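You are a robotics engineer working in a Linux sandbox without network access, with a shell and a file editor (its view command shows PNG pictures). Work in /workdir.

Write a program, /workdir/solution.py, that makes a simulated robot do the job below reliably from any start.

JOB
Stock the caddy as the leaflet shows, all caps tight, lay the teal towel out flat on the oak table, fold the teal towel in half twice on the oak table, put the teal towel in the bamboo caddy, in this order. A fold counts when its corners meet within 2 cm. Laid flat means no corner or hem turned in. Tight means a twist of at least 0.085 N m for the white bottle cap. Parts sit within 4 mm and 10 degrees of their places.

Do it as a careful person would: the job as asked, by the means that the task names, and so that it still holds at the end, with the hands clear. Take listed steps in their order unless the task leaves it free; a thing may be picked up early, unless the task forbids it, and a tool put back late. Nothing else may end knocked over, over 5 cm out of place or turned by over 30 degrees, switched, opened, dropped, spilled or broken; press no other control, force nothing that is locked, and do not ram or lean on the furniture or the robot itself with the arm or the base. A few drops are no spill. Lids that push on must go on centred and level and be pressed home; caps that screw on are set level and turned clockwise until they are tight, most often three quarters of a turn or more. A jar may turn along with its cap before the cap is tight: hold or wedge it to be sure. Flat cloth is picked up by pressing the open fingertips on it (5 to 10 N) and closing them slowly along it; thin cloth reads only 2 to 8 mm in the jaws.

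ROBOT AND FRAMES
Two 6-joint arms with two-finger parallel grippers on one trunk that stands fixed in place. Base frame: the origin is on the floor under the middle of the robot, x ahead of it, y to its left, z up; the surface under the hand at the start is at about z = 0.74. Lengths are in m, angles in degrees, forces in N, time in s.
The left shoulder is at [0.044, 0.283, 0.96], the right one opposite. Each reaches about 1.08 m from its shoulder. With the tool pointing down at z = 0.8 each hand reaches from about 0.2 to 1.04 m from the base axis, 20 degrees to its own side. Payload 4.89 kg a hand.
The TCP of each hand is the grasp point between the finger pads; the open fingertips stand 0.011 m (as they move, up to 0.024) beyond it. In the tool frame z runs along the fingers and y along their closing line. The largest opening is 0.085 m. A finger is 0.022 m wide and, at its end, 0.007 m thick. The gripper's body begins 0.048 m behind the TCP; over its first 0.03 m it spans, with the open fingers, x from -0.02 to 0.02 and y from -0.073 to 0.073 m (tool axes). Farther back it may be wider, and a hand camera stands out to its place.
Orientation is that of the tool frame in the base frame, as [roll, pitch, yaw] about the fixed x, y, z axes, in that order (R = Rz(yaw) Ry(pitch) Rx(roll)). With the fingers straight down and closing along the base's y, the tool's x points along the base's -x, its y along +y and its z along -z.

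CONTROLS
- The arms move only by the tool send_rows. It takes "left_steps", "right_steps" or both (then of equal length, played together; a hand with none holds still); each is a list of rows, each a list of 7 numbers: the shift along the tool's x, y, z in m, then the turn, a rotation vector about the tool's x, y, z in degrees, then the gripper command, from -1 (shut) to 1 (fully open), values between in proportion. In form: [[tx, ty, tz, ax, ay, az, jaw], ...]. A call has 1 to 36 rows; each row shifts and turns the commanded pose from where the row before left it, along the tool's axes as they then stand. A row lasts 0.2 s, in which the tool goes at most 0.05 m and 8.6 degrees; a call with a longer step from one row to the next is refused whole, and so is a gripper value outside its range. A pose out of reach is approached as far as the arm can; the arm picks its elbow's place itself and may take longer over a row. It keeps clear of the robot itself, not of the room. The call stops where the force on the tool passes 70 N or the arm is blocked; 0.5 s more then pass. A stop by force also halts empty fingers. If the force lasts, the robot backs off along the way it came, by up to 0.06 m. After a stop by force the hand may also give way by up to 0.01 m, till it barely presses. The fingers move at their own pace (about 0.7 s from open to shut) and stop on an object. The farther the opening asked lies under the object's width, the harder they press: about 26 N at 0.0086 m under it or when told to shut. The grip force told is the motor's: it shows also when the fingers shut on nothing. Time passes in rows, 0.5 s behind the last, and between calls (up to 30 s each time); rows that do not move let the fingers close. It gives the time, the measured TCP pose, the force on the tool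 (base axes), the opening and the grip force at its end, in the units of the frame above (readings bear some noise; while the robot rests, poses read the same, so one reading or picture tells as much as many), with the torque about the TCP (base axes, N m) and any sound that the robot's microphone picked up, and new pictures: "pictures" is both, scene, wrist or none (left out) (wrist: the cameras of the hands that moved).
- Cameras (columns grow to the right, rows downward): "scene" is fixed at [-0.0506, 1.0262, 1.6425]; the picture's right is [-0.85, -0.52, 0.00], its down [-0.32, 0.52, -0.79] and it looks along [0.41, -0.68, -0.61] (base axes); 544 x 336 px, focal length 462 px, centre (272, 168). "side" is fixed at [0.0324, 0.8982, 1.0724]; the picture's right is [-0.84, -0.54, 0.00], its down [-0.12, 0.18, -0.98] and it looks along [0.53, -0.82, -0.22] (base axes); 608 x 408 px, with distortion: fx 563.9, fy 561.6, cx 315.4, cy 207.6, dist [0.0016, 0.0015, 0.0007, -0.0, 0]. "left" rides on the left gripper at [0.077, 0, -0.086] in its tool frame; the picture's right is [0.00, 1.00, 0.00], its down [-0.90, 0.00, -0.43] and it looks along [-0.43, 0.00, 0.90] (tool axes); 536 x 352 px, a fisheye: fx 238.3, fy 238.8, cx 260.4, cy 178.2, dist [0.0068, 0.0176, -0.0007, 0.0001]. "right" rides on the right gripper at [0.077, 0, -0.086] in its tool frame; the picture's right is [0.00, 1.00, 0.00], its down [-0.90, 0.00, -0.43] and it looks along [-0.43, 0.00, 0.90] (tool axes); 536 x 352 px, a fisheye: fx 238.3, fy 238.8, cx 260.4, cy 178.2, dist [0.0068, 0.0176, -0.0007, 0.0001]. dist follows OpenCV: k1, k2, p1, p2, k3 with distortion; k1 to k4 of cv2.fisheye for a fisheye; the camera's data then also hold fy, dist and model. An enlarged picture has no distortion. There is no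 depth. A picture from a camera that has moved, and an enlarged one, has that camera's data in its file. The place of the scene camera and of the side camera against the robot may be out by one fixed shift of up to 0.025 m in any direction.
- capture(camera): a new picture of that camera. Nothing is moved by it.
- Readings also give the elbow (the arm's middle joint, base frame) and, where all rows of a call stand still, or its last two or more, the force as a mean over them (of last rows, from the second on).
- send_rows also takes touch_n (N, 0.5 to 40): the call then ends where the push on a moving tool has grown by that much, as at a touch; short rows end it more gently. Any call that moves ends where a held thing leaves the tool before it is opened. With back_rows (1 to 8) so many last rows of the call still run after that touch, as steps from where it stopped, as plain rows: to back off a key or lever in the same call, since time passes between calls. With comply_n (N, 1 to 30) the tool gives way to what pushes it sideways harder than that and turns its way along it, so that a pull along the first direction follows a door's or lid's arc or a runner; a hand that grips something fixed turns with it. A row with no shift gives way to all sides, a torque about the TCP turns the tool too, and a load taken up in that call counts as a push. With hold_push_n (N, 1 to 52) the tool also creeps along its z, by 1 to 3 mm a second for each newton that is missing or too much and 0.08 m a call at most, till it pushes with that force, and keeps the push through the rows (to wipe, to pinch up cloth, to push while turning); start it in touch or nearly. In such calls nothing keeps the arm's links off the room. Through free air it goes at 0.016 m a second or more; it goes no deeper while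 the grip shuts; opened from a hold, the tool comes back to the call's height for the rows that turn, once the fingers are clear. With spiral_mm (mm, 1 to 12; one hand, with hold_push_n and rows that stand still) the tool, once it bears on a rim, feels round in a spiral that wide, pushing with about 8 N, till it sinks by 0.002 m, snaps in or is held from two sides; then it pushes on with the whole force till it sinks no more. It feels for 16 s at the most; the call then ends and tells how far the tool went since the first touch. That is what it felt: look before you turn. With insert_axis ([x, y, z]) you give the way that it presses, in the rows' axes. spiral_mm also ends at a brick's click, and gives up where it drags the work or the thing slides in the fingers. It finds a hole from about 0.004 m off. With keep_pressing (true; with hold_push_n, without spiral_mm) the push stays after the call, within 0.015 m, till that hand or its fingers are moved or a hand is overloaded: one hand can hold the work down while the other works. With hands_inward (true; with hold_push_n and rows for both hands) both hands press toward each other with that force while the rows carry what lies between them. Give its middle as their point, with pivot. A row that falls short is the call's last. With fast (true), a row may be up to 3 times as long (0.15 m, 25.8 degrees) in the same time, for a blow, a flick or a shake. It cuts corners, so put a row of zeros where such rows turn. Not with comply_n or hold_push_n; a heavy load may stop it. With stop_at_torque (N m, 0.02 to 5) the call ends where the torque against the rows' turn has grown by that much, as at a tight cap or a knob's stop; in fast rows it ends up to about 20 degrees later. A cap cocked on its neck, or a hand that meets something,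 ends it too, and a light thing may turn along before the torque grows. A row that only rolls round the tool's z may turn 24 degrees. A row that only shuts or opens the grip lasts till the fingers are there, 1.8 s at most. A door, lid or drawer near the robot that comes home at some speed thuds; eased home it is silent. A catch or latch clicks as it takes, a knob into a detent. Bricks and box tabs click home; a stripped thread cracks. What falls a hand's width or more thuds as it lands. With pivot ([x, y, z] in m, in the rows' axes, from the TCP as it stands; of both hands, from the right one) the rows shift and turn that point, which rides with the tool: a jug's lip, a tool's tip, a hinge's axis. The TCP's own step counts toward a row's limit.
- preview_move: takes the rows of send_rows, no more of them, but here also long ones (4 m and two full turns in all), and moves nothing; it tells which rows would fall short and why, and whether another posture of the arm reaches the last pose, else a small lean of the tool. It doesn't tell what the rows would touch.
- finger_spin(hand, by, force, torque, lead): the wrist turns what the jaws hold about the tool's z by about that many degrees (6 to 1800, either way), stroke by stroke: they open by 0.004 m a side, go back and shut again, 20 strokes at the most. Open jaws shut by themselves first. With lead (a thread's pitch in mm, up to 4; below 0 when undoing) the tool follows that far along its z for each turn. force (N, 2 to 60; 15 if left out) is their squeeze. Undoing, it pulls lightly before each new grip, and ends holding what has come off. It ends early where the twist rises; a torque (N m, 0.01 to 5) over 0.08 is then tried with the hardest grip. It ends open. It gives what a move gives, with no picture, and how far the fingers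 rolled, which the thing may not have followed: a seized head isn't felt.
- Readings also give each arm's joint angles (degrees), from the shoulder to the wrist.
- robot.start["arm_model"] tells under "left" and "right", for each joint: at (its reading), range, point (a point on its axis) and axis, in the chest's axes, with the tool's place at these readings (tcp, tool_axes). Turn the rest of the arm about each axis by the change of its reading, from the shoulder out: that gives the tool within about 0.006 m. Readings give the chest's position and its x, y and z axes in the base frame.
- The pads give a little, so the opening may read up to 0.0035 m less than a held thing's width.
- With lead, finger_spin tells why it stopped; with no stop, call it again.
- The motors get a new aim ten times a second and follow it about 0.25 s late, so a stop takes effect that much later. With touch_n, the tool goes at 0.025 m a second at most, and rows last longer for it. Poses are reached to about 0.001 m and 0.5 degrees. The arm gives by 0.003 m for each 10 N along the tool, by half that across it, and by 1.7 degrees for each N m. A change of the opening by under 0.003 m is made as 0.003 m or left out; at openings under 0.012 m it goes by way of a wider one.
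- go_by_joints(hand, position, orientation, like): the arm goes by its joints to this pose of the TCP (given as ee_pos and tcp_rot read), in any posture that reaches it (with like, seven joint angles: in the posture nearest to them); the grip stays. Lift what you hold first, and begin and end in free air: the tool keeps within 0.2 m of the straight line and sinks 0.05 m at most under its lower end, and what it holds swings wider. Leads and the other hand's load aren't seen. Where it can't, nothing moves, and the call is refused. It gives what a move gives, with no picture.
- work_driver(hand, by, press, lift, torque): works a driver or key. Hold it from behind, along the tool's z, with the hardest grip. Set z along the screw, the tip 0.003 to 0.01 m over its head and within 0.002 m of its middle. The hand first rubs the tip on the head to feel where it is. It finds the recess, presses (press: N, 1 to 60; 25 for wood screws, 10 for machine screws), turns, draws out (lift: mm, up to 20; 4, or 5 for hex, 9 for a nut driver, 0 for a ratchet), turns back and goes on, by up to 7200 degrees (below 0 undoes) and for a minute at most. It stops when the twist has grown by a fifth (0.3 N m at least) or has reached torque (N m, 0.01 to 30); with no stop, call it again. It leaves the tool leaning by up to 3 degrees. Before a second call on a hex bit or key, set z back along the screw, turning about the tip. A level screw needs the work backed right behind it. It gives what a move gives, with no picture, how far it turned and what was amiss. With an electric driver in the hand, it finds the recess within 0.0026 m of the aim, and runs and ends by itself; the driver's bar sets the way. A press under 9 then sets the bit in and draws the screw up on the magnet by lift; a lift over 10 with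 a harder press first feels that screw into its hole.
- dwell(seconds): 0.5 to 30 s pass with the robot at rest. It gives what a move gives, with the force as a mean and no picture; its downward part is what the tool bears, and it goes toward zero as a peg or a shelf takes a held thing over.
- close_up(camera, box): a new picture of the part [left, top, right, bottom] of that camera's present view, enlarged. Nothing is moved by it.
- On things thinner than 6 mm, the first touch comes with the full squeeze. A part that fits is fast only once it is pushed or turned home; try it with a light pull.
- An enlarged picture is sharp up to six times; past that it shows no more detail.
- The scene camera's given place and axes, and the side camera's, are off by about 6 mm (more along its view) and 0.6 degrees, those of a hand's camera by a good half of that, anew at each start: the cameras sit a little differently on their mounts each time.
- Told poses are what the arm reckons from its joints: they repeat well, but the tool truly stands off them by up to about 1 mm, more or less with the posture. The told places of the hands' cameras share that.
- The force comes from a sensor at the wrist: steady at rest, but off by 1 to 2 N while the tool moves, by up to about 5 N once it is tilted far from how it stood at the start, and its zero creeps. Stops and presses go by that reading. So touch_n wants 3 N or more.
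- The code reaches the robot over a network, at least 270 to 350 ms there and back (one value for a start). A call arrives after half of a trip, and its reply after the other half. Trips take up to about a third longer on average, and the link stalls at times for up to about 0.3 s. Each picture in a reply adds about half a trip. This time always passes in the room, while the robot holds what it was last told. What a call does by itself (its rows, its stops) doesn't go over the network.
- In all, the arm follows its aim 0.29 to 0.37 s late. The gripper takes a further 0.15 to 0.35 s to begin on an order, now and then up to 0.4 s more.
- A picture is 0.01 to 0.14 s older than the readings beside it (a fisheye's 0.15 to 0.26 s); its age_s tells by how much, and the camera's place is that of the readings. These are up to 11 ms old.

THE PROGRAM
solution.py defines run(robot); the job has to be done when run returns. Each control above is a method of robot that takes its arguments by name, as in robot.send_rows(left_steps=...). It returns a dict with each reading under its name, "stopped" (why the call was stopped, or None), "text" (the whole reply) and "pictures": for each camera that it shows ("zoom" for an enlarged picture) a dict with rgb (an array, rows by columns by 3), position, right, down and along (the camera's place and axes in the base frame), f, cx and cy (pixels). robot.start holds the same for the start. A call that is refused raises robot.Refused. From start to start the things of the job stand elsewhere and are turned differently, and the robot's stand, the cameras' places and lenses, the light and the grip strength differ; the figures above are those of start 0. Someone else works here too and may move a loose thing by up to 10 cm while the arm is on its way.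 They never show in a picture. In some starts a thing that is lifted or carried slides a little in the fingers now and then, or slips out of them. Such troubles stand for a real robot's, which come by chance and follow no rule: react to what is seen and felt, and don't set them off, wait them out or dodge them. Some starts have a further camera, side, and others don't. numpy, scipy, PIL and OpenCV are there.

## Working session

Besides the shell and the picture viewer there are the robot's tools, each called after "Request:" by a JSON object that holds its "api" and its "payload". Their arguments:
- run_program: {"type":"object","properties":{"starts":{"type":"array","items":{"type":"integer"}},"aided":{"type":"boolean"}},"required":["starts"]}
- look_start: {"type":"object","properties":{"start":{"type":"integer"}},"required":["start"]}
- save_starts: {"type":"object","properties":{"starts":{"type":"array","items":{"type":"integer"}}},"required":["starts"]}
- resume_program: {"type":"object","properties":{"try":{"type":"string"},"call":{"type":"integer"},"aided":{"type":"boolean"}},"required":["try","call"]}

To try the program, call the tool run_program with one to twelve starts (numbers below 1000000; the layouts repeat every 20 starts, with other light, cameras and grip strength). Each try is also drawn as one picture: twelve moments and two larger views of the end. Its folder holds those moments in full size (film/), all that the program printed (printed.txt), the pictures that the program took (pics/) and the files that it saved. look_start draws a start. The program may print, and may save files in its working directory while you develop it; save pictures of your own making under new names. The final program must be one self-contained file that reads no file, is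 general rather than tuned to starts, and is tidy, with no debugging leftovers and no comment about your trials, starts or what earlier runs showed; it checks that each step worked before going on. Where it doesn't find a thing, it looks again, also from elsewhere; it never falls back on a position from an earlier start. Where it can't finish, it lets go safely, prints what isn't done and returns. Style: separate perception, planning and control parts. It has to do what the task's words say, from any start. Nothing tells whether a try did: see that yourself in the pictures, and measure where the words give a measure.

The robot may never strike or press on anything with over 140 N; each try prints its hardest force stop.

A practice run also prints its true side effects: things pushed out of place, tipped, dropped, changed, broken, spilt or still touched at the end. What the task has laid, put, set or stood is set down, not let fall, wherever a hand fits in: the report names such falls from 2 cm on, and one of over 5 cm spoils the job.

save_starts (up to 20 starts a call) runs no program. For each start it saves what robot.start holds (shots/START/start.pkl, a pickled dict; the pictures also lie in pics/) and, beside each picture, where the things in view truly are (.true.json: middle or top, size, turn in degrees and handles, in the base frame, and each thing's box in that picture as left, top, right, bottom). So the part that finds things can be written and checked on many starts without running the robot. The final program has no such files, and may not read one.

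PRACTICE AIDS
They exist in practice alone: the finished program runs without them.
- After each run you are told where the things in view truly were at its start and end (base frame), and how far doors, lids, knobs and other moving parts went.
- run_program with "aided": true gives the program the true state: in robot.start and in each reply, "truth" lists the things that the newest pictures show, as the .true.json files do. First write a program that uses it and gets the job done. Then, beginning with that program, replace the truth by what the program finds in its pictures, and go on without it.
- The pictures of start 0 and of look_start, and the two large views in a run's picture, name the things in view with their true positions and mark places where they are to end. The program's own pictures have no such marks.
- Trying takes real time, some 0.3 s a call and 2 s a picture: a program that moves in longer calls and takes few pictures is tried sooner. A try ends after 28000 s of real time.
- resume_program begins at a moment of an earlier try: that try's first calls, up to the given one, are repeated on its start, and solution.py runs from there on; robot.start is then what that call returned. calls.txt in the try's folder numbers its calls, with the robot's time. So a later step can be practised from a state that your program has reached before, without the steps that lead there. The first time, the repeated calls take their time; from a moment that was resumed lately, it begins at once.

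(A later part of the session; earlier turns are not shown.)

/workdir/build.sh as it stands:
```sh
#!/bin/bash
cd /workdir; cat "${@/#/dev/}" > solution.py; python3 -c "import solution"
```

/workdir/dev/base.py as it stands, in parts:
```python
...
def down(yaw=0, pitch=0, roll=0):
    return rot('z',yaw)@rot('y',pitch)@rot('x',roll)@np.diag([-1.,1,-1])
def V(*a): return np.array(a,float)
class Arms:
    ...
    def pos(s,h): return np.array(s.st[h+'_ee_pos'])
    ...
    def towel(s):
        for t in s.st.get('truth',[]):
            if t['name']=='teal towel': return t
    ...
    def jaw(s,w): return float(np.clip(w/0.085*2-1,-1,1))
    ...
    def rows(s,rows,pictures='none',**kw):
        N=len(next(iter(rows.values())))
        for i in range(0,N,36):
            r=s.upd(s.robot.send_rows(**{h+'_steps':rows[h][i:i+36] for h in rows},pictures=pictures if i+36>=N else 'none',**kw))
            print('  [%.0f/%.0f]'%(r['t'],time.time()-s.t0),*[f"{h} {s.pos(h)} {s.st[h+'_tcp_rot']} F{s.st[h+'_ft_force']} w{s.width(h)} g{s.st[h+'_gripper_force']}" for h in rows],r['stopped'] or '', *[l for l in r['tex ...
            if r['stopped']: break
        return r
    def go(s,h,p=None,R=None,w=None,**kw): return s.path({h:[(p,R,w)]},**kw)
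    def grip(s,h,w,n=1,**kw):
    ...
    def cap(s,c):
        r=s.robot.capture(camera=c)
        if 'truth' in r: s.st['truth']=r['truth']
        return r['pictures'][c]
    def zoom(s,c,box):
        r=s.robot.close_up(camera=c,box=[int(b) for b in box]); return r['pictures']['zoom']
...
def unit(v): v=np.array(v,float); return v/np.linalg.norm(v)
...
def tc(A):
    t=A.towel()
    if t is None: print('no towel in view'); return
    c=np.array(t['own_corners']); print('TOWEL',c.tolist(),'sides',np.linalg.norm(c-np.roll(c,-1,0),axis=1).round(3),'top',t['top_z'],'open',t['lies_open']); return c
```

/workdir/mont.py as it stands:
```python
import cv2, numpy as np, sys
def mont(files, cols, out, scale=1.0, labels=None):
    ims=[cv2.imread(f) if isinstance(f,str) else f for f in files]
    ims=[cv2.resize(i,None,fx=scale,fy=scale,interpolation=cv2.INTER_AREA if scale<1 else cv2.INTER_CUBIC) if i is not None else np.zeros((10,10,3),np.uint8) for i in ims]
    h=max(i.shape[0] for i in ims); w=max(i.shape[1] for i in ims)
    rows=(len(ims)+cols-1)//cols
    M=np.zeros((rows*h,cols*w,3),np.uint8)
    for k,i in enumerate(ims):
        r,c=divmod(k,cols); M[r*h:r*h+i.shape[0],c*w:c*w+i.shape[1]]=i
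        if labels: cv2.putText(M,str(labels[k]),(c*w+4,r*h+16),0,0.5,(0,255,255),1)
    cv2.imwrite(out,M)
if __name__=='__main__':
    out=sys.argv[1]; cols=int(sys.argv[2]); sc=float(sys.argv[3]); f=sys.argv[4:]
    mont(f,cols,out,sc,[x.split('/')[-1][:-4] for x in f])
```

Request:
{"api": "run_program", "payload": {"starts": [0,4,14], "aided": true}}

```text
start 0: the program ran to its end; ended at 60 s after 25 calls; force stops 0; side effects: none; picture: runs/004_start0/film.png
truly, at the start (base frame, m): micellar water bottle middle [0.655, 0.315, 0.791], turned -21.0 degrees; cotton pad jar middle [0.704, 0.429, 0.773], turned -92.0 degrees; face brush middle [0.652, 0.24, 0.787], turned -131.0 degrees; white bottle cap middle [0.651, 0.1, 0.749], turned -39.0 degrees; bamboo jar lid middle [0.537, 0.36, 0.747], turned -105.0 degrees; brush cover middle [0.341, 0.321, 0.753], turned -180.0 degrees; teal towel middle [0.502, -0.344, 0.758], its own corners [[0.534, -0.282, 0.743], [0.533, -0.4, 0.743], [0.441, -0.49, 0.743], [0.466, -0.247, 0.743]], 40% lying open; oak table top [0.588, 0.03, 0.74], turned -90.0 degrees; bamboo caddy top [0.388, 0.175, 0.75], turned -90.0 degrees; bamboo caddy middle [0.428, 0.175, 0.756], turned -90.0 degrees; leaflet middle [0.807, 0.152, 0.873], turned -89.0 degrees; purple colour pan middle [0.473, 0.545, 0.745], turned -90.0 degrees; dust cover middle [0.553, 0.545, 0.745], turned -90.0 degrees
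truly, at the end (base frame, m): micellar water bottle middle [0.655, 0.315, 0.791], turned -21.0 degrees; cotton pad jar middle [0.704, 0.429, 0.773], turned -92.0 degrees; face brush middle [0.652, 0.24, 0.787], turned -131.0 degrees; white bottle cap middle [0.651, 0.1, 0.749], turned -39.0 degrees; bamboo jar lid middle [0.537, 0.36, 0.747], turned -105.0 degrees; brush cover middle [0.341, 0.321, 0.753], turned -180.0 degrees; teal towel middle [0.477, -0.096, 0.755], its own corners [[0.527, -0.048, 0.749], [0.589, -0.161, 0.771], [0.527, -0.047, 0.743], [0.285, -0.091, 0.752]], 38% lying open; oak table top [0.588, 0.03, 0.74], turned -90.0 degrees; bamboo caddy top [0.388, 0.175, 0.75], turned -90.0 degrees; bamboo caddy middle [0.428, 0.175, 0.756], turned -90.0 degrees; leaflet middle [0.807, 0.152, 0.873], turned -89.0 degrees; hair claw middle [0.468, -0.63, 0.792], turned -20.0 degrees
g18.7 left [ 0.5016 -0.1189  1.1173] [179.9, 0.0, 179.9] F[0.0, -0.1, -0.1] w0.0078 g5.6 
sep 0.25029999999999997 0.265
  [37/146] right [ 0.5014 -0.3738  1.12  ] [179.8, 0.2, -180.0] F[0.8, 0.5, -0.2] w0.0 g19.0 left [ 0.5021 -0.1137  1.1169] [179.9, 0.0, 179.9] F[0.7, 0.0, -0.6] w0.0078 g6.2 
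sep 0.2601 0.125
  [38/151] right [ 0.5013 -0.3788  1.1198] [179.8, 0.2, -180.0] F[0.5, 0.2, 0.3] w0.0 g18.9 left [ 0.5024 -0.1085  1.117 ] [179.9, 0.0, 179.9] F[-0.1, -0.2, -0.4] w0.0078 g5.7 
sep 0.27030000000000004 0.11
  [40/157] right [ 0.5017 -0.3838  1.1199] [179.8, 0.2, -180.0] F[-0.1, 0.4, 0.1] w0.0 g18.9 left [ 0.5019 -0.1039  1.1174] [179.9, 0.0, 179.9] F[0.2, 0.0, -0.4] w0.0078 g5.7 
sep 0.2799 0.07
  [41/161] right [ 0.5013 -0.3887  1.1198] [179.8, 0.2, -180.0] F[0.7, 0.2, -0.7] w0.0 g18.8 left [ 0.5023 -0.0989  1.1174] [179.9, 0.0, 179.9] F[0.7, 0.0, -0.3] w0.0078 g5.2 
sep 0.2898 -0.060000000000000005
  [43/167] right [ 0.5015 -0.3936  1.1198] [179.8, 0.2, -180.0] F[0.9, 0.3, -0.4] w0.0 g18.6 left [ 0.502  -0.094   1.1171] [179.9, 0.0, 179.9] F[0.1, 0.7, -0.8] w0.0078 g6.1 
sep 0.2996 -0.21
  [44/172] right [ 0.5008 -0.3991  1.1199] [179.8, 0.2, -180.0] F[0.0, 0.5, 0.2] w0.0 g18.8 left [ 0.5024 -0.0889  1.1169] [179.9, 0.0, 179.9] F[0.0, -0.4, -0.7] w0.0078 g6.4 
sep 0.31020000000000003 0.27
  [46/178] right [ 0.5018 -0.404   1.12  ] [179.8, 0.1, -180.0] F[1.2, 0.5, -0.4] w0.0 g18.7 left [ 0.5023 -0.0834  1.1168] [179.9, 0.0, 179.9] F[0.6, 0.1, -0.1] w0.0078 g6.6 
sep 0.3206 0.095
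TOWEL [[0.488, -0.011, 0.888], [0.494, -0.158, 0.743], [0.497, -0.034, 0.848], [0.5, -0.085, 1.092]] sides [0.207 0.163 0.249 0.217] top 1.108 open 0.17
  [53/212] right [ 0.3519 -0.402   0.771 ] [179.8, 0.2, -180.0] F[0.8, -0.2, 0.3] w0.0 g18.8 left [ 0.3516 -0.0874  0.7737] [179.9, 0.2, 179.9] F[1.3, 0.6, 3.6] w0.0078 g6.0 
TOWEL [[0.528, -0.047, 0.749], [0.59, -0.162, 0.77], [0.528, -0.047, 0.743], [0.35, -0.089, 0.749]] sides [0.132 0.133 0.183 0.183] top 0.777 open 0.36
  [56/225] left [ 0.3515 -0.0877  0.7728] [179.9, 0.2, 179.9] F[0.3, 0.2, 0.6] w0.0355 g0.0 right [ 0.3518 -0.4018  0.7709] [179.8, 0.1, -180.0] F[0.9, -0.1, 0.5] w0.0348 g0.2 
  [59/233] right [ 0.5019 -0.2439  1.0007] [-179.9, -19.9, 180.0] F[-1.1, 0.0, -0.6] w0.0851 g0.0 left [0.5022 0.1567 1.0485] [180.0, 0.1, 179.9] F[0.5, 0.2, 0.5] w0.0355 g0.0 
TOWEL [[0.527, -0.048, 0.749], [0.589, -0.161, 0.771], [0.527, -0.047, 0.743], [0.285, -0.091, 0.752]] sides [0.131 0.133 0.246 0.246] top 0.778 open 0.38

start 4: the program ran to its end; ended at 48 s after 19 calls; force stops 0; side effects: none; picture: runs/004_start4/film.png
truly, at the start (base frame, m): micellar water bottle middle [0.486, 0.394, 0.791], turned 164.0 degrees; cotton pad jar middle [0.496, 0.274, 0.773], turned -118.0 degrees; face brush middle [0.57, 0.281, 0.787], turned 118.0 degrees; white bottle cap middle [0.371, 0.276, 0.749], turned 45.0 degrees; bamboo jar lid middle [0.586, 0.38, 0.747], turned -142.0 degrees; brush cover middle [0.674, 0.131, 0.753], turned -154.0 degrees; teal towel middle [0.573, -0.402, 0.759], its own corners [[0.589, -0.326, 0.743], [0.619, -0.45, 0.743], [0.557, -0.569, 0.745], [0.522, -0.328, 0.743]], 40% lying open; oak table top [0.638, -0.02, 0.74], turned -90.0 degrees; bamboo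 caddy top [0.5, 0.017, 0.75], turned -6.0 degrees; dust cover middle [0.603, 0.495, 0.745], turned -90.0 degrees; purple colour pan middle [0.523, 0.495, 0.745], turned -90.0 degrees; dust cover middle [0.603, 0.57, 0.745], turned -90.0 degrees; leaflet middle [0.777, 0.66, 0.873], turned -90.0 degrees; leaflet middle [0.844, 0.08, 0.873], turned -86.0 degrees; pink colour pan middle [0.523, 0.57, 0.745], turned -90.0 degrees; orange colour pan middle [0.443, 0.495, 0.745], turned -90.0 degrees
truly, at the end (base frame, m): micellar water bottle middle [0.486, 0.394, 0.791], turned 164.0 degrees; cotton pad jar middle [0.496, 0.274, 0.773], turned -118.0 degrees; face brush middle [0.57, 0.281, 0.787], turned 118.0 degrees; white bottle cap middle [0.371, 0.276, 0.749], turned 45.0 degrees; bamboo jar lid middle [0.586, 0.38, 0.747], turned -142.0 degrees; brush cover middle [0.674, 0.131, 0.753], turned -154.0 degrees; teal towel middle [0.637, -0.255, 0.753], its own corners [[0.649, -0.083, 0.743], [0.676, -0.353, 0.743], [0.632, -0.438, 0.744], [0.532, -0.19, 0.743]], 44% lying open; oak table top [0.638, -0.02, 0.74], turned -90.0 degrees; bamboo caddy top [0.5, 0.017, 0.75], turned -6.0 degrees; leaflet middle [0.844, 0.08, 0.873], turned -86.0 degrees; hair claw middle [0.518, -0.68, 0.792], turned -20.0 degrees
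.1, 0.8] w0.04 g0.2 
  [21/72] left [ 0.5152 -0.3295  0.7701] [-179.9, 0.0, -180.0] F[0.0, -0.5, 1.3] w0.04 g0.6 stopped in row 1 (left hand): the force on the tool changed by as much as was asked; the commanded pose now lies on the row's line, as far along as the tool got
  [30/126] left [ 0.5161 -0.3304  0.7696] [-179.9, 0.2, 179.9] F[1.4, -0.1, 5.9] w0.0073 g9.9 
  [33/147] right [ 0.5726 -0.4123  1.119 ] [179.8, 0.2, 180.0] F[0.6, 0.9, 0.2] w0.0047 g5.6 left [ 0.5735 -0.1919  1.1158] [180.0, 0.0, 179.9] F[0.2, -0.1, 0.1] w0.0065 g7.5 
TOWEL [[0.578, -0.131, 0.895], [0.636, -0.403, 0.838], [0.573, -0.418, 1.083], [0.556, -0.17, 1.074]] sides [0.284 0.253 0.249 0.185] top 1.113 open 0.27
  [35/156] right [ 0.5729 -0.4174  1.1192] [179.8, 0.2, 180.0] F[0.3, 0.4, 1.0] w0.0047 g6.1 left [ 0.5729 -0.1869  1.1158] [179.9, 0.1, 179.9] F[0.0, -1.4, 0.5] w0.0065 g7.7 
sep 0.23049999999999998 0.645
  [37/163] right [ 0.5725 -0.4223  1.1192] [179.8, 0.2, 180.0] F[-0.3, 1.3, 0.7] w0.0047 g6.3 left [ 0.5728 -0.182   1.1161] [179.9, 0.0, 180.0] F[0.1, -0.7, -0.2] w0.0065 g8.4 
sep 0.2403 0.84
  [39/170] right [ 0.5725 -0.4275  1.119 ] [179.7, 0.2, 180.0] F[0.2, 1.9, 0.0] w0.0047 g7.1 left [ 0.5733 -0.1774  1.1161] [180.0, 0.0, 180.0] F[0.8, -2.0, 0.4] w0.0068 g9.2 
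sep 0.2501 1.875
  [40/176] right [ 0.5723 -0.4327  1.1189] [179.7, 0.2, 180.0] F[-0.2, 3.5, 0.0] w0.0044 g5.3 left [ 0.5735 -0.1722  1.1158] [180.0, 0.0, 180.0] F[-0.1, -3.1, 0.7] w0.0073 g9.9 
sep 0.26049999999999995 3.005
TOWEL [[0.583, -0.117, 0.892], [0.591, -0.403, 0.836], [0.573, -0.438, 1.082], [0.548, -0.174, 1.068]] sides [0.292 0.249 0.266 0.188] top 1.113 open 0.22
  [43/187] right [ 0.6615 -0.4302  1.1023] [179.7, 0.1, 180.0] F[-0.6, 3.1, 0.5] w0.0044 g5.2 left [ 0.6457 -0.1723  1.1023] [-179.8, 0.2, -179.9] F[0.2, -1.4, 0.2] w0.0073 g10.0 
TOWEL [[0.653, -0.113, 0.88], [0.688, -0.396, 0.82], [0.662, -0.436, 1.066], [0.621, -0.173, 1.054]] sides [0.291 0.251 0.266 0.187] top 1.099 open 0.23
  [46/199] left [ 0.6454 -0.1717  1.102 ] [-179.9, 0.1, -179.9] F[0.2, -0.5, 0.2] w0.0351 g0.0 right [ 0.6619 -0.4305  1.1019] [179.7, 0.2, 180.0] F[-0.2, 0.7, 0.4] w0.0356 g0.0 
  [47/201] right [ 0.6619 -0.4307  1.127 ] [179.7, 0.3, -180.0] F[0.3, 0.4, 0.8] w0.0356 g0.0 left [ 0.6443 -0.1704  1.1091] [-179.5, 0.2, -179.9] F[0.6, -0.6, 0.6] w0.0351 g0.0 
TOWEL [[0.649, -0.083, 0.743], [0.676, -0.353, 0.743], [0.632, -0.438, 0.744], [0.532, -0.19, 0.743]] sides [0.271 0.096 0.267 0.159] top 0.784 open 0.44

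start 14: the program ran to its end; ended at 65 s after 25 calls; force stops 0; side effects: none; picture: runs/004_start14/film.png
truly, at the start (base frame, m): micellar water bottle middle [0.379, 0.349, 0.791], turned 95.0 degrees; cotton pad jar middle [0.282, 0.269, 0.773], turned 152.0 degrees; face brush middle [0.611, 0.207, 0.787], turned -147.0 degrees; white bottle cap middle [0.292, 0.395, 0.749], turned 94.0 degrees; bamboo jar lid middle [0.508, 0.289, 0.747], turned 109.0 degrees; brush cover middle [0.609, 0.079, 0.753], turned -39.0 degrees; teal towel middle [0.465, -0.381, 0.759], its own corners [[0.486, -0.31, 0.743], [0.504, -0.431, 0.743], [0.421, -0.526, 0.744], [0.418, -0.265, 0.743]], 38% lying open; oak table top [0.538, -0.02, 0.74], turned -90.0 degrees; bamboo caddy top [0.431, 0.007, 0.75], turned 16.0 degrees; leaflet middle [0.767, 0.12, 0.873], turned -90.0 degrees; bamboo caddy middle [0.42, 0.046, 0.756], turned 16.0 degrees; dust cover middle [0.503, 0.495, 0.745], turned -90.0 degrees
truly, at the end (base frame, m): micellar water bottle middle [0.379, 0.349, 0.791], turned 95.0 degrees; cotton pad jar middle [0.282, 0.269, 0.773], turned 152.0 degrees; face brush middle [0.611, 0.207, 0.787], turned -147.0 degrees; white bottle cap middle [0.292, 0.395, 0.749], turned 94.0 degrees; bamboo jar lid middle [0.508, 0.289, 0.747], turned 109.0 degrees; brush cover middle [0.609, 0.079, 0.753], turned -39.0 degrees; teal towel middle [0.462, -0.153, 0.756], its own corners [[0.548, -0.098, 0.777], [0.437, -0.169, 0.748], [0.486, -0.151, 0.748], [0.271, -0.151, 0.76]], 30% lying open; oak table top [0.538, -0.02, 0.74], turned -90.0 degrees; bamboo caddy top [0.431, 0.007, 0.75], turned 16.0 degrees; bamboo caddy middle [0.42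, 0.046, 0.756], turned 16.0 degrees; leaflet middle [0.767, 0.12, 0.873], turned -90.0 degrees
1.1169] [179.9, -0.1, 179.9] F[0.3, -0.3, -0.7] w0.0035 g41.7 
sep 0.24849999999999997 0.295
  [40/161] right [ 0.4649 -0.4103  1.1186] [179.8, -0.1, -179.9] F[-0.1, -0.2, -0.3] w0.0 g0.1 left [ 0.4632 -0.1515  1.1174] [179.9, -0.1, 179.9] F[0.0, -0.3, -0.1] w0.0035 g41.8 
sep 0.25880000000000003 0.075
  [42/167] right [ 0.4655 -0.4146  1.1184] [179.8, -0.1, -179.9] F[0.0, 0.7, -0.7] w0.0 g0.1 left [ 0.4638 -0.1472  1.1171] [179.9, -0.1, 179.9] F[0.4, -0.2, -0.5] w0.0035 g42.3 
sep 0.2674 0.34
  [44/174] right [ 0.4647 -0.4201  1.1185] [179.8, -0.1, -179.9] F[-0.3, 0.2, 0.4] w0.0 g0.0 left [ 0.4632 -0.142   1.1167] [179.9, -0.1, 179.9] F[0.2, -0.7, -0.4] w0.0035 g41.8 
sep 0.2781 0.43
  [45/179] right [ 0.4654 -0.4255  1.1185] [179.8, -0.1, -179.9] F[-0.1, 0.5, 0.0] w0.0 g0.1 left [ 0.4638 -0.1369  1.1177] [179.9, -0.1, 179.9] F[0.2, -0.5, -0.6] w0.0035 g41.6 
sep 0.28859999999999997 0.225
  [47/186] right [ 0.4648 -0.4301  1.1185] [179.8, -0.1, -179.9] F[-0.6, 0.3, -0.4] w0.0 g0.1 left [ 0.4631 -0.1319  1.1174] [179.9, -0.1, 179.9] F[0.5, -0.2, 0.0] w0.0035 g42.0 
sep 0.2982 0.14
  [48/191] right [ 0.4654 -0.4356  1.1186] [179.8, -0.1, -179.9] F[-1.1, 0.5, 0.0] w0.0 g0.1 left [ 0.4635 -0.1265  1.1172] [179.9, -0.1, 179.9] F[0.1, -0.4, -0.6] w0.0035 g41.9 
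sep 0.3091 0.42500000000000004
  [50/197] right [ 0.465  -0.4404  1.1188] [179.8, -0.1, -179.9] F[-0.1, 0.5, -0.5] w0.0 g0.1 left [ 0.4638 -0.1219  1.1173] [179.9, -0.1, 179.9] F[-0.1, -0.5, -0.4] w0.0035 g41.8 
sep 0.3185 0.44
TOWEL [[0.473, -0.053, 0.85], [0.407, -0.208, 0.749], [0.418, -0.141, 0.83], [0.444, -0.12, 1.093]] sides [0.196 0.106 0.265 0.254] top 1.101 open 0.18
  [57/235] right [ 0.3297 -0.4375  0.7795] [179.8, -0.1, -179.9] F[0.1, 0.5, -0.6] w0.0 g0.1 left [ 0.3165 -0.1263  0.7734] [-180.0, 0.1, 179.9] F[1.7, 0.1, 4.2] w0.0035 g42.3 
TOWEL [[0.549, -0.098, 0.777], [0.436, -0.168, 0.745], [0.486, -0.151, 0.749], [0.297, -0.124, 0.749]] sides [0.137 0.053 0.191 0.255] top 0.778 open 0.3
  [61/259] left [ 0.3161 -0.1264  0.7747] [-179.9, 0.2, 179.9] F[0.6, 0.2, 1.0] w0.0355 g0.0 right [ 0.3298 -0.4374  0.7796] [179.8, -0.1, -179.9] F[-0.1, 0.3, -0.7] w0.0347 g0.0 
  [64/270] right [ 0.4653 -0.2795  0.9999] [-179.6, -19.9, -179.8] F[0.6, -1.0, 0.6] w0.0851 g0.1 left [0.4646 0.1195 1.047 ] [-179.8, 0.2, 179.9] F[0.4, -0.4, 0.3] w0.0355 g0.0 
TOWEL [[0.548, -0.098, 0.777], [0.437, -0.169, 0.748], [0.486, -0.151, 0.748], [0.271, -0.151, 0.76]] sides [0.135 0.052 0.215 0.283] top 0.784 open 0.3
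```

```bash
cd /workdir; ls runs; ls runs/004*
```

```text
002_start0
003_start0
004_start0
004_start14
004_start4
runs/004_start0:
calls.txt
film
film.png
o1.png
pics
printed.txt
solution.py

runs/004_start14:
calls.txt
film
film.png
o1.png
pics
printed.txt
solution.py

runs/004_start4:
calls.txt
film
film.png
o1.png
pics
printed.txt
solution.py
```

```bash
cd /workdir; for s in 0 14 4; do head -12 runs/004_start$s/printed.txt | cut -c1-210; done; python3 mont.py v/a.png 4 0.7 $(ls runs/004_start*/pics/*.png | grep -v /000_)
```

```text
TOWEL [[0.534, -0.282, 0.743], [0.533, -0.4, 0.743], [0.441, -0.49, 0.743], [0.466, -0.247, 0.743]] sides [0.118 0.129 0.244 0.076] top 0.798 open 0.4
[ 0.441 -0.49   0.743] [ 0.457 -0.224  0.752]
  [4/4] right [ 0.4502 -0.4672  0.8596] [-179.9, 0.0, 179.9] F[-0.2, 0.0, -0.8] w0.04 g0.2 left [ 0.4643 -0.2473  0.9502] [179.9, 0.0, 180.0] F[-0.4, -0.2, 0.4] w0.04 g0.0 
  [5/6] right [ 0.4513 -0.4667  0.7804] [-179.9, -0.1, 179.9] F[0.0, -0.3, -0.5] w0.04 g0.1 
  [7/11] right [ 0.451  -0.4668  0.7658] [-180.0, -0.1, 179.9] F[-0.6, 0.0, 3.8] w0.04 g0.3 stopped in row 1 (right hand): the force on the tool changed by as much as was asked; the commanded pose now lies on t
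  [14/44] right [ 0.4513 -0.4669  0.7682] [179.9, 0.2, -180.0] F[0.3, -1.2, 6.7] w0.007 g5.4 
  [16/53] left [ 0.4657 -0.2469  0.7804] [179.9, 0.0, 180.0] F[0.5, -0.4, 0.5] w0.04 g0.2 
  [18/62] left [ 0.4661 -0.2477  0.7657] [-179.9, 0.0, -180.0] F[0.4, 1.1, 3.0] w0.04 g0.1 stopped in row 1 (left hand): the force on the tool changed by as much as was asked; the commanded pose now lies on the
  [26/101] left [ 0.4661 -0.2489  0.7668] [-179.8, 0.1, 179.8] F[0.5, -1.6, 5.9] w0.0078 g6.7 
  [30/119] right [ 0.5016 -0.3539  1.12  ] [179.9, 0.2, -180.0] F[0.3, 0.0, 0.8] w0.0 g18.3 left [ 0.5019 -0.1336  1.1169] [179.9, 0.0, 179.9] F[0.4, 0.7, -1.1] w0.0078 g6.4 
TOWEL [[0.488, -0.058, 0.89], [0.495, -0.183, 0.743], [0.502, -0.117, 0.846], [0.499, -0.135, 1.092]] sides [0.193 0.123 0.247 0.216] top 1.108 open 0.15
  [32/128] right [ 0.5013 -0.359   1.1199] [179.8, 0.2, -180.0] F[0.6, 0.4, -0.2] w0.0 g18.8 left [ 0.5024 -0.1288  1.117 ] [179.9, 0.0, 179.9] F[0.2, -0.7, 0.2] w0.0078 g6.2 
TOWEL [[0.486, -0.31, 0.743], [0.504, -0.431, 0.743], [0.421, -0.526, 0.744], [0.418, -0.265, 0.743]] sides [0.122 0.126 0.261 0.082] top 0.802 open 0.38
[ 0.421 -0.526  0.744] [ 0.418 -0.265  0.743]
  [4/6] right [ 0.4276 -0.5025  0.8604] [180.0, 0.1, -180.0] F[0.1, 0.5, -0.3] w0.0397 g0.0 left [ 0.4283 -0.2877  0.9497] [-179.9, 0.0, -180.0] F[0.4, 0.3, -0.5] w0.0403 g0.1 
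  [6/8] right [ 0.4274 -0.5023  0.7798] [180.0, 0.0, -180.0] F[-0.7, 0.4, -0.2] w0.0397 g0.0 
  [8/13] right [ 0.4281 -0.5022  0.7666] [180.0, 0.1, -180.0] F[-0.5, -0.6, 2.1] w0.0397 g0.2 stopped in row 1 (right hand): the force on the tool changed by as much as was asked; the commanded pose now lies on
  [16/45] right [ 0.4286 -0.5019  0.7678] [179.9, 0.0, -179.9] F[-0.6, 0.1, 6.0] w0.0 g3.5 
  [19/56] left [ 0.4264 -0.2889  0.7795] [-179.9, 0.0, -180.0] F[-0.2, 0.0, 0.4] w0.0403 g0.1 
  [21/64] left [ 0.4276 -0.289   0.7671] [-179.7, 0.0, 180.0] F[-0.4, 0.2, 2.0] w0.0403 g0.3 stopped in row 1 (left hand): the force on the tool changed by as much as was asked; the commanded pose now lies on t
  [30/113] left [ 0.4279 -0.2895  0.7682] [-179.6, -0.1, 179.9] F[-0.6, -1.6, 6.1] w0.0064 g3.8 
  [34/132] right [ 0.4651 -0.3898  1.1188] [179.9, -0.1, -179.9] F[-0.9, 0.4, -0.8] w0.0 g0.0 left [ 0.4641 -0.1719  1.117 ] [179.9, -0.2, 179.9] F[0.1, -0.5, -0.6] w0.0035 g41.7 
TOWEL [[0.479, -0.122, 0.846], [0.408, -0.222, 0.749], [0.421, -0.212, 0.833], [0.444, -0.17, 1.093]] sides [0.156 0.086 0.264 0.254] top 1.101 open 0.17
  [36/141] right [ 0.465  -0.3948  1.1185] [179.8, -0.1, -179.9] F[-0.8, 0.7, -0.4] w0.0 g0.1 left [ 0.4633 -0.1668  1.1169] [179.9, -0.1, 179.9] F[0.3, -0.6, -0.2] w0.0035 g41.6 
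TOWEL [[0.589, -0.326, 0.743], [0.619, -0.45, 0.743], [0.557, -0.569, 0.745], [0.522, -0.328, 0.743]] sides [0.128 0.134 0.244 0.067] top 0.801 open 0.4
[ 0.557 -0.569  0.745] [ 0.5   -0.31   0.743]
  [5/6] right [ 0.5599 -0.5438  0.86  ] [-180.0, -0.1, 180.0] F[-0.4, 1.5, 0.3] w0.04 g0.1 left [ 0.514  -0.3296  0.9513] [179.9, 0.0, -180.0] F[-0.1, -1.0, 0.6] w0.04 g0.1 
  [6/8] right [ 0.5589 -0.5431  0.7793] [180.0, -0.2, 180.0] F[0.8, 0.9, 0.8] w0.04 g0.0 
  [8/14] right [ 0.5597 -0.5443  0.766 ] [180.0, -0.1, 180.0] F[-0.7, 0.0, 4.4] w0.0403 g0.6 stopped in row 1 (right hand): the force on the tool changed by as much as was asked; the commanded pose now lies on 
  [17/53] right [ 0.56   -0.5443  0.7673] [179.8, 0.3, -179.9] F[0.1, 1.6, 5.8] w0.0047 g6.4 
  [19/63] left [ 0.515  -0.3289  0.7805] [180.0, -0.1, -180.0] F[0.2, 0.1, 0.8] w0.04 g0.2 
  [21/72] left [ 0.5152 -0.3295  0.7701] [-179.9, 0.0, -180.0] F[0.0, -0.5, 1.3] w0.04 g0.6 stopped in row 1 (left hand): the force on the tool changed by as much as was asked; the commanded pose now lies on th
  [30/126] left [ 0.5161 -0.3304  0.7696] [-179.9, 0.2, 179.9] F[1.4, -0.1, 5.9] w0.0073 g9.9 
  [33/147] right [ 0.5726 -0.4123  1.119 ] [179.8, 0.2, 180.0] F[0.6, 0.9, 0.2] w0.0047 g5.6 left [ 0.5735 -0.1919  1.1158] [180.0, 0.0, 179.9] F[0.2, -0.1, 0.1] w0.0065 g7.5 
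TOWEL [[0.578, -0.131, 0.895], [0.636, -0.403, 0.838], [0.573, -0.418, 1.083], [0.556, -0.17, 1.074]] sides [0.284 0.253 0.249 0.185] top 1.113 open 0.27
  [35/156] right [ 0.5729 -0.4174  1.1192] [179.8, 0.2, 180.0] F[0.3, 0.4, 1.0] w0.0047 g6.1 left [ 0.5729 -0.1869  1.1158] [179.9, 0.1, 179.9] F[0.0, -1.4, 0.5] w0.0065 g7.7 
```

View /workdir/v/a.png

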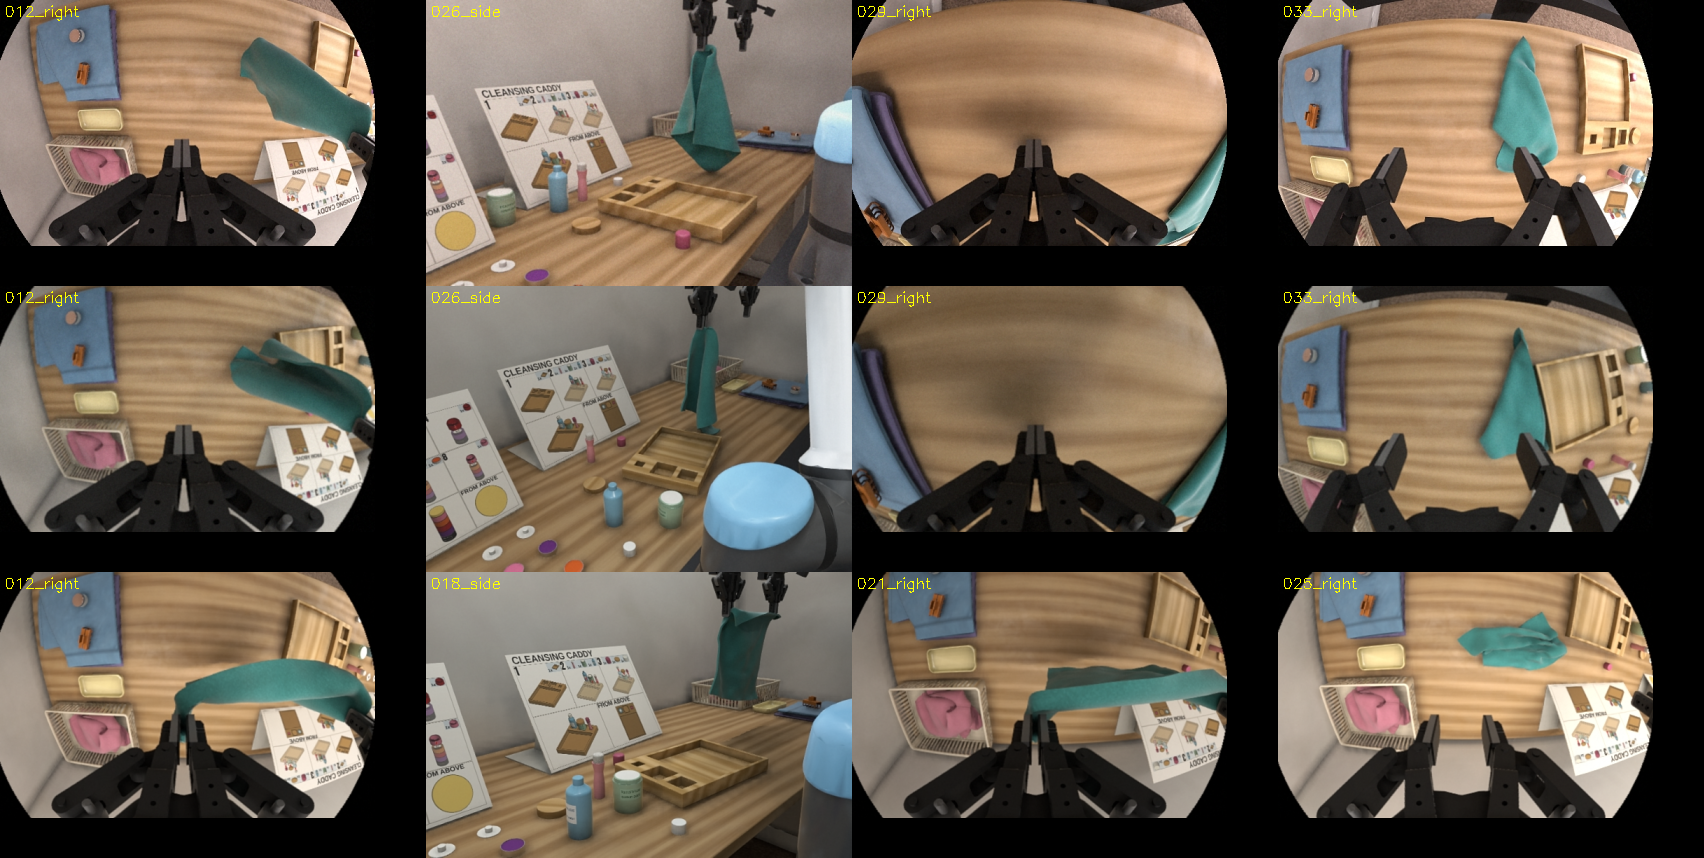

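```bash
cd /workdir; python3 - <<'E'
s=open('dev/base.py').read()
s=s.replace("TZ=0.74\n","TZ=0.74\nimport builtins\n_LOG=[None]\ndef print(*a,**k):\n    if _LOG[0] is None: _LOG[0]=open('log.txt','a')\n    builtins.print(*a,file=_LOG[0],flush=True)\n")
s=s.replace("r['stopped'] or ''","(r['stopped'] or '')[:70]")
s=s.replace("            if r['stopped']: break","            for l in r['text'].split('\\n'):\n                if not l.startswith(('left','right','t:','chest','stopped')): print('   TEXT',l)\n            if r['stopped']: break")
open('dev/base.py','w').write(s)
E
cat > dev/exp.py <<'E'
def run(robot):
    A=Arms(robot); h='right'
    def seq(ws,**kw):
        print('seq',ws,kw); A.w[h]=ws[-1]
        A.rows({h:[[0]*6+[A.jaw(w)] for w in ws]},**kw)
    seq([0.04]); seq([0.033,0.027,0.02,0.013,0.007,0]); seq([0,0,0]); robot.dwell(seconds=1); seq([0])
    seq([0.04]); seq([0.03,0.02,0.013,0]); seq([0,0,0])
    seq([0.04]); seq([0]); seq([0,0,0]); seq([0.04])
    t=A.towel(); c=tc(A); m=V(*t['centre']); a=c[2]; pa=a+0.028*unit(m-a)
    for ws in ([0.03,0.02,0.013,0],[0],[0.03,0.02,0]):
        A.go(h,V(*pa[:2],0.775),down(0),0.04)
        A.go(h,V(*pa[:2],0.75),touch_n=4)
        seq(ws,hold_push_n=6); A.cap(h); tc(A)
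        seq([0,0,0])
        A.go(h,A.pos(h)+V(0,0,0.01),step=0.005); 
        A.go(h,A.pos(h)+V(0,0,0.03),step=0.01); A.zoom(h,[180,130,340,290]);tc(A)
        A.go(h,V(*pa[:2],0.77),step=0.01); seq([0.04]); A.go(h,V(*pa[:2],0.80)); A.cap(h); c=tc(A); a=c[2]; pa=a+0.028*unit(m-a)
E
./build.sh base.py exp.py
```

```text
(no output)
```

Request:
{"api": "run_program", "payload": {"starts": [14], "aided": true}}

```text
start 14: the program ran to its end; ended at 79 s after 48 calls; force stops 0; side effects: none; picture: runs/005_start14/film.png
truly, at the start (base frame, m): micellar water bottle middle [0.379, 0.349, 0.791], turned 95.0 degrees; cotton pad jar middle [0.282, 0.269, 0.773], turned 152.0 degrees; face brush middle [0.611, 0.207, 0.787], turned -147.0 degrees; white bottle cap middle [0.292, 0.395, 0.749], turned 94.0 degrees; bamboo jar lid middle [0.508, 0.289, 0.747], turned 109.0 degrees; brush cover middle [0.609, 0.079, 0.753], turned -39.0 degrees; teal towel middle [0.465, -0.381, 0.759], its own corners [[0.486, -0.31, 0.743], [0.504, -0.431, 0.743], [0.421, -0.526, 0.744], [0.418, -0.265, 0.743]], 38% lying open; oak table top [0.538, -0.02, 0.74], turned -90.0 degrees; bamboo caddy top [0.431, 0.007, 0.75], turned 16.0 degrees; leaflet middle [0.767, 0.12, 0.873], turned -90.0 degrees; bamboo caddy middle [0.42, 0.046, 0.756], turned 16.0 degrees; dust cover middle [0.503, 0.495, 0.745], turned -90.0 degrees
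truly, at the end (base frame, m): micellar water bottle middle [0.379, 0.349, 0.791], turned 95.0 degrees; cotton pad jar middle [0.282, 0.269, 0.773], turned 152.0 degrees; face brush middle [0.611, 0.207, 0.787], turned -147.0 degrees; white bottle cap middle [0.292, 0.395, 0.749], turned 94.0 degrees; bamboo jar lid middle [0.508, 0.289, 0.747], turned 109.0 degrees; brush cover middle [0.609, 0.079, 0.753], turned -39.0 degrees; teal towel middle [0.46, -0.4, 0.757], its own corners [[0.481, -0.312, 0.743], [0.503, -0.431, 0.743], [0.408, -0.565, 0.745], [0.356, -0.29, 0.743]], 46% lying open; oak table top [0.538, -0.02, 0.74], turned -90.0 degrees; bamboo caddy top [0.431, 0.007, 0.75], turned 16.0 degrees; hair claw middle [0.418, -0.68, 0.792], turned -20.0 degrees; cream pot middle [0.308, -0.69, 0.785], turned -90.0 degrees; folded purple shorts middle [0.362, -0.748, 0.748], turned -91.0 degrees; yellow dish middle [0.573, -0.67, 0.751], turned -90.0 degrees; folded blue shorts middle [0.369, -0.745, 0.764], turned -89.0 degrees; leaflet middle [0.767, 0.12, 0.873], turned -90.0 degrees; bamboo caddy middle [0.42, 0.046, 0.756], turned 16.0 degrees
```

```bash
cd /workdir; cut -c1-150 runs/005_start14/log.txt; python3 mont.py v/a.png 3 0.8 $(ls runs/005_start*/pics/*.png | grep -v /000_)
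```

```text
seq [0.04] {}
  [1/2] right [ 0.7162 -0.3242  1.0037] [180.0, 0.1, -180.0] F[0.1, -0.1, -0.1] w0.0397 g0.0 
seq [0.033, 0.027, 0.02, 0.013, 0.007, 0] {}
  [5/7] right [ 0.7162 -0.3242  1.0037] [180.0, 0.1, -180.0] F[-0.1, -0.3, 0.2] w0.0 g33.5 
seq [0, 0, 0] {}
  [6/9] right [ 0.7162 -0.3242  1.0037] [180.0, 0.1, -180.0] F[-0.4, 0.2, 0.3] w0.0 g33.6 
seq [0] {}
  [9/14] right [ 0.7162 -0.3242  1.0037] [180.0, 0.1, -180.0] F[-0.1, -0.2, 0.0] w0.0 g33.7 
seq [0.04] {}
  [11/16] right [ 0.7162 -0.3242  1.0037] [180.0, 0.1, -180.0] F[0.1, -0.1, -0.2] w0.04 g0.1 
seq [0.03, 0.02, 0.013, 0] {}
  [14/19] right [ 0.7162 -0.3242  1.0037] [180.0, 0.1, -180.0] F[-0.4, 0.0, 0.3] w0.0 g34.3 
seq [0, 0, 0] {}
  [15/22] right [ 0.7162 -0.3242  1.0037] [180.0, 0.1, -180.0] F[-0.2, -0.1, 0.0] w0.0 g33.0 
seq [0.04] {}
  [17/24] right [ 0.7162 -0.3242  1.0037] [180.0, 0.1, -180.0] F[-0.3, 0.1, 0.3] w0.04 g0.1 
seq [0] {}
  [19/27] right [ 0.7162 -0.3242  1.0037] [180.0, 0.1, -180.0] F[-0.1, 0.0, -0.1] w0.0 g34.5 
seq [0, 0, 0] {}
  [20/30] right [ 0.7162 -0.3242  1.0037] [180.0, 0.1, -180.0] F[0.0, -0.1, 0.1] w0.0 g33.3 
seq [0.04] {}
  [22/32] right [ 0.7162 -0.3242  1.0037] [180.0, 0.1, -180.0] F[0.1, -0.3, 0.0] w0.04 g0.0 
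TOWEL [[0.486, -0.31, 0.743], [0.504, -0.431, 0.743], [0.421, -0.526, 0.744], [0.418, -0.265, 0.743]] sides [0.122 0.126 0.261 0.082] top 0.802 open 0
  [25/36] right [ 0.429  -0.4992  0.7754] [179.9, 0.2, -179.9] F[-0.5, 0.2, -0.1] w0.04 g0.0 
  [27/41] right [ 0.4291 -0.4993  0.7667] [180.0, 0.1, -180.0] F[-0.7, 0.2, 2.4] w0.04 g0.2 stopped in row 1 (right hand): the force on the tool chang
seq [0.03, 0.02, 0.013, 0] {'hold_push_n': 6}
  [34/74] right [ 0.4295 -0.4994  0.7676] [-179.9, 0.0, -179.9] F[-0.7, 0.0, 6.3] w0.0048 g8.5 
TOWEL [[0.485, -0.31, 0.743], [0.503, -0.431, 0.743], [0.422, -0.507, 0.741], [0.411, -0.267, 0.743]] sides [0.122 0.111 0.24  0.086] top 0.801 open 0
seq [0, 0, 0] {}
  [36/84] right [ 0.4295 -0.4994  0.7676] [-179.9, 0.0, -179.9] F[-0.2, 0.3, 6.1] w0.0048 g8.5 
  [38/90] right [ 0.429  -0.5001  0.7762] [-179.9, 0.0, -179.9] F[-0.3, 0.1, -0.6] w0.0045 g7.3 
  [40/97] right [ 0.429  -0.4999  0.806 ] [-179.9, 0.0, -179.9] F[-0.6, -0.2, -0.5] w0.0045 g7.8 
TOWEL [[0.485, -0.31, 0.743], [0.503, -0.431, 0.743], [0.425, -0.509, 0.768], [0.402, -0.268, 0.743]] sides [0.122 0.113 0.243 0.093] top 0.8 open 0.3
  [42/107] right [ 0.4287 -0.4988  0.771 ] [-179.9, -0.1, -179.9] F[-0.4, -0.6, -0.1] w0.0045 g7.7 
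seq [0.04] {}
  [44/113] right [ 0.4287 -0.4987  0.7703] [-179.9, 0.0, -179.9] F[-0.3, -0.6, 0.1] w0.0403 g0.1 
  [45/115] right [ 0.4298 -0.4994  0.7994] [-179.8, 0.0, -179.9] F[-0.6, 0.8, -1.2] w0.0403 g0.1 
TOWEL [[0.485, -0.31, 0.743], [0.503, -0.431, 0.743], [0.418, -0.532, 0.744], [0.402, -0.268, 0.743]] sides [0.122 0.132 0.264 0.093] top 0.8 open 0.4
  [46/118] right [ 0.4261 -0.5046  0.7752] [179.6, -0.1, -179.8] F[-0.8, 0.3, -0.3] w0.0403 g0.0 
  [48/122] right [ 0.4262 -0.5059  0.7661] [179.6, -0.1, -179.9] F[-0.4, 1.3, 3.2] w0.0408 g0.0 stopped in row 1 (right hand): the force on the tool c
seq [0] {'hold_push_n': 6}
  [51/132] right [ 0.4265 -0.5058  0.7676] [179.5, 0.1, 179.7] F[-1.1, 1.1, 6.2] w0.004 g42.0 
TOWEL [[0.482, -0.312, 0.743], [0.503, -0.431, 0.743], [0.419, -0.513, 0.741], [0.393, -0.271, 0.743]] sides [0.121 0.117 0.243 0.098] top 0.799 open 
seq [0, 0, 0] {}
  [53/143] right [ 0.4265 -0.5058  0.7676] [179.5, 0.1, 179.7] F[-1.0, 0.9, 6.4] w0.004 g41.2 
  [54/147] right [ 0.4264 -0.5056  0.7754] [179.5, 0.1, 179.7] F[-0.5, -0.2, -0.1] w0.004 g42.1 
  [56/152] right [ 0.4265 -0.5055  0.8054] [179.5, 0.1, 179.7] F[-0.6, -0.3, -0.6] w0.004 g41.2 
TOWEL [[0.482, -0.312, 0.743], [0.503, -0.431, 0.743], [0.419, -0.51, 0.777], [0.381, -0.275, 0.743]] sides [0.121 0.12  0.24  0.108] top 0.798 open 0
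  [58/161] right [ 0.426  -0.5053  0.7705] [179.9, 0.0, -179.8] F[-0.5, 0.6, 0.3] w0.004 g41.4 
seq [0.04] {}
  [60/167] right [ 0.4259 -0.5052  0.77  ] [179.9, 0.0, -179.8] F[-0.7, 0.5, 0.3] w0.04 g0.1 
  [61/169] right [ 0.4261 -0.5056  0.8002] [179.9, 0.1, -179.8] F[-0.8, 0.6, -1.1] w0.04 g0.0 
TOWEL [[0.482, -0.312, 0.743], [0.503, -0.431, 0.743], [0.412, -0.547, 0.745], [0.381, -0.275, 0.743]] sides [0.121 0.147 0.274 0.108] top 0.798 open 
  [63/172] right [ 0.4204 -0.5203  0.7753] [179.8, 0.0, 179.7] F[0.0, -0.6, 0.1] w0.04 g0.1 
  [64/177] right [ 0.4205 -0.5207  0.7665] [179.8, 0.0, 179.7] F[-1.0, 0.1, 1.9] w0.04 g0.4 stopped in row 1 (right hand): the force on the tool chang
seq [0.03, 0.02, 0] {'hold_push_n': 6}
  [68/190] right [ 0.4209 -0.5204  0.7678] [179.8, -0.1, 179.7] F[-1.3, 0.8, 6.2] w0.004 g42.2 
TOWEL [[0.481, -0.312, 0.743], [0.503, -0.431, 0.743], [0.413, -0.528, 0.741], [0.37, -0.281, 0.743]] sides [0.121 0.132 0.251 0.115] top 0.798 open 0
seq [0, 0, 0] {}
  [70/198] right [ 0.4209 -0.5204  0.7678] [179.8, -0.1, 179.7] F[-0.8, 1.0, 6.2] w0.004 g41.7 
  [72/203] right [ 0.4207 -0.5203  0.7759] [179.8, -0.1, 179.7] F[-0.4, 0.2, -0.2] w0.004 g41.8 
  [74/209] right [ 0.4206 -0.5201  0.806 ] [179.8, -0.1, 179.7] F[-0.4, 0.4, -0.8] w0.004 g42.2 
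TOWEL [[0.481, -0.312, 0.743], [0.503, -0.431, 0.743], [0.414, -0.525, 0.777], [0.356, -0.29, 0.743]] sides [0.121 0.134 0.244 0.127] top 0.797 open 0
  [76/218] right [ 0.4205 -0.5205  0.7706] [179.8, -0.1, 179.7] F[-1.0, 0.6, 0.2] w0.004 g42.1 
seq [0.04] {}
  [78/222] right [ 0.4205 -0.5205  0.7706] [179.8, -0.1, 179.7] F[-0.7, 0.3, 0.1] w0.04 g0.0 
  [79/224] right [ 0.4202 -0.5204  0.799 ] [179.8, -0.1, 179.7] F[-0.3, -0.2, 0.8] w0.04 g0.1 
TOWEL [[0.481, -0.312, 0.743], [0.503, -0.431, 0.743], [0.408, -0.565, 0.745], [0.356, -0.29, 0.743]] sides [0.121 0.164 0.28  0.127] top 0.797 open 0
```

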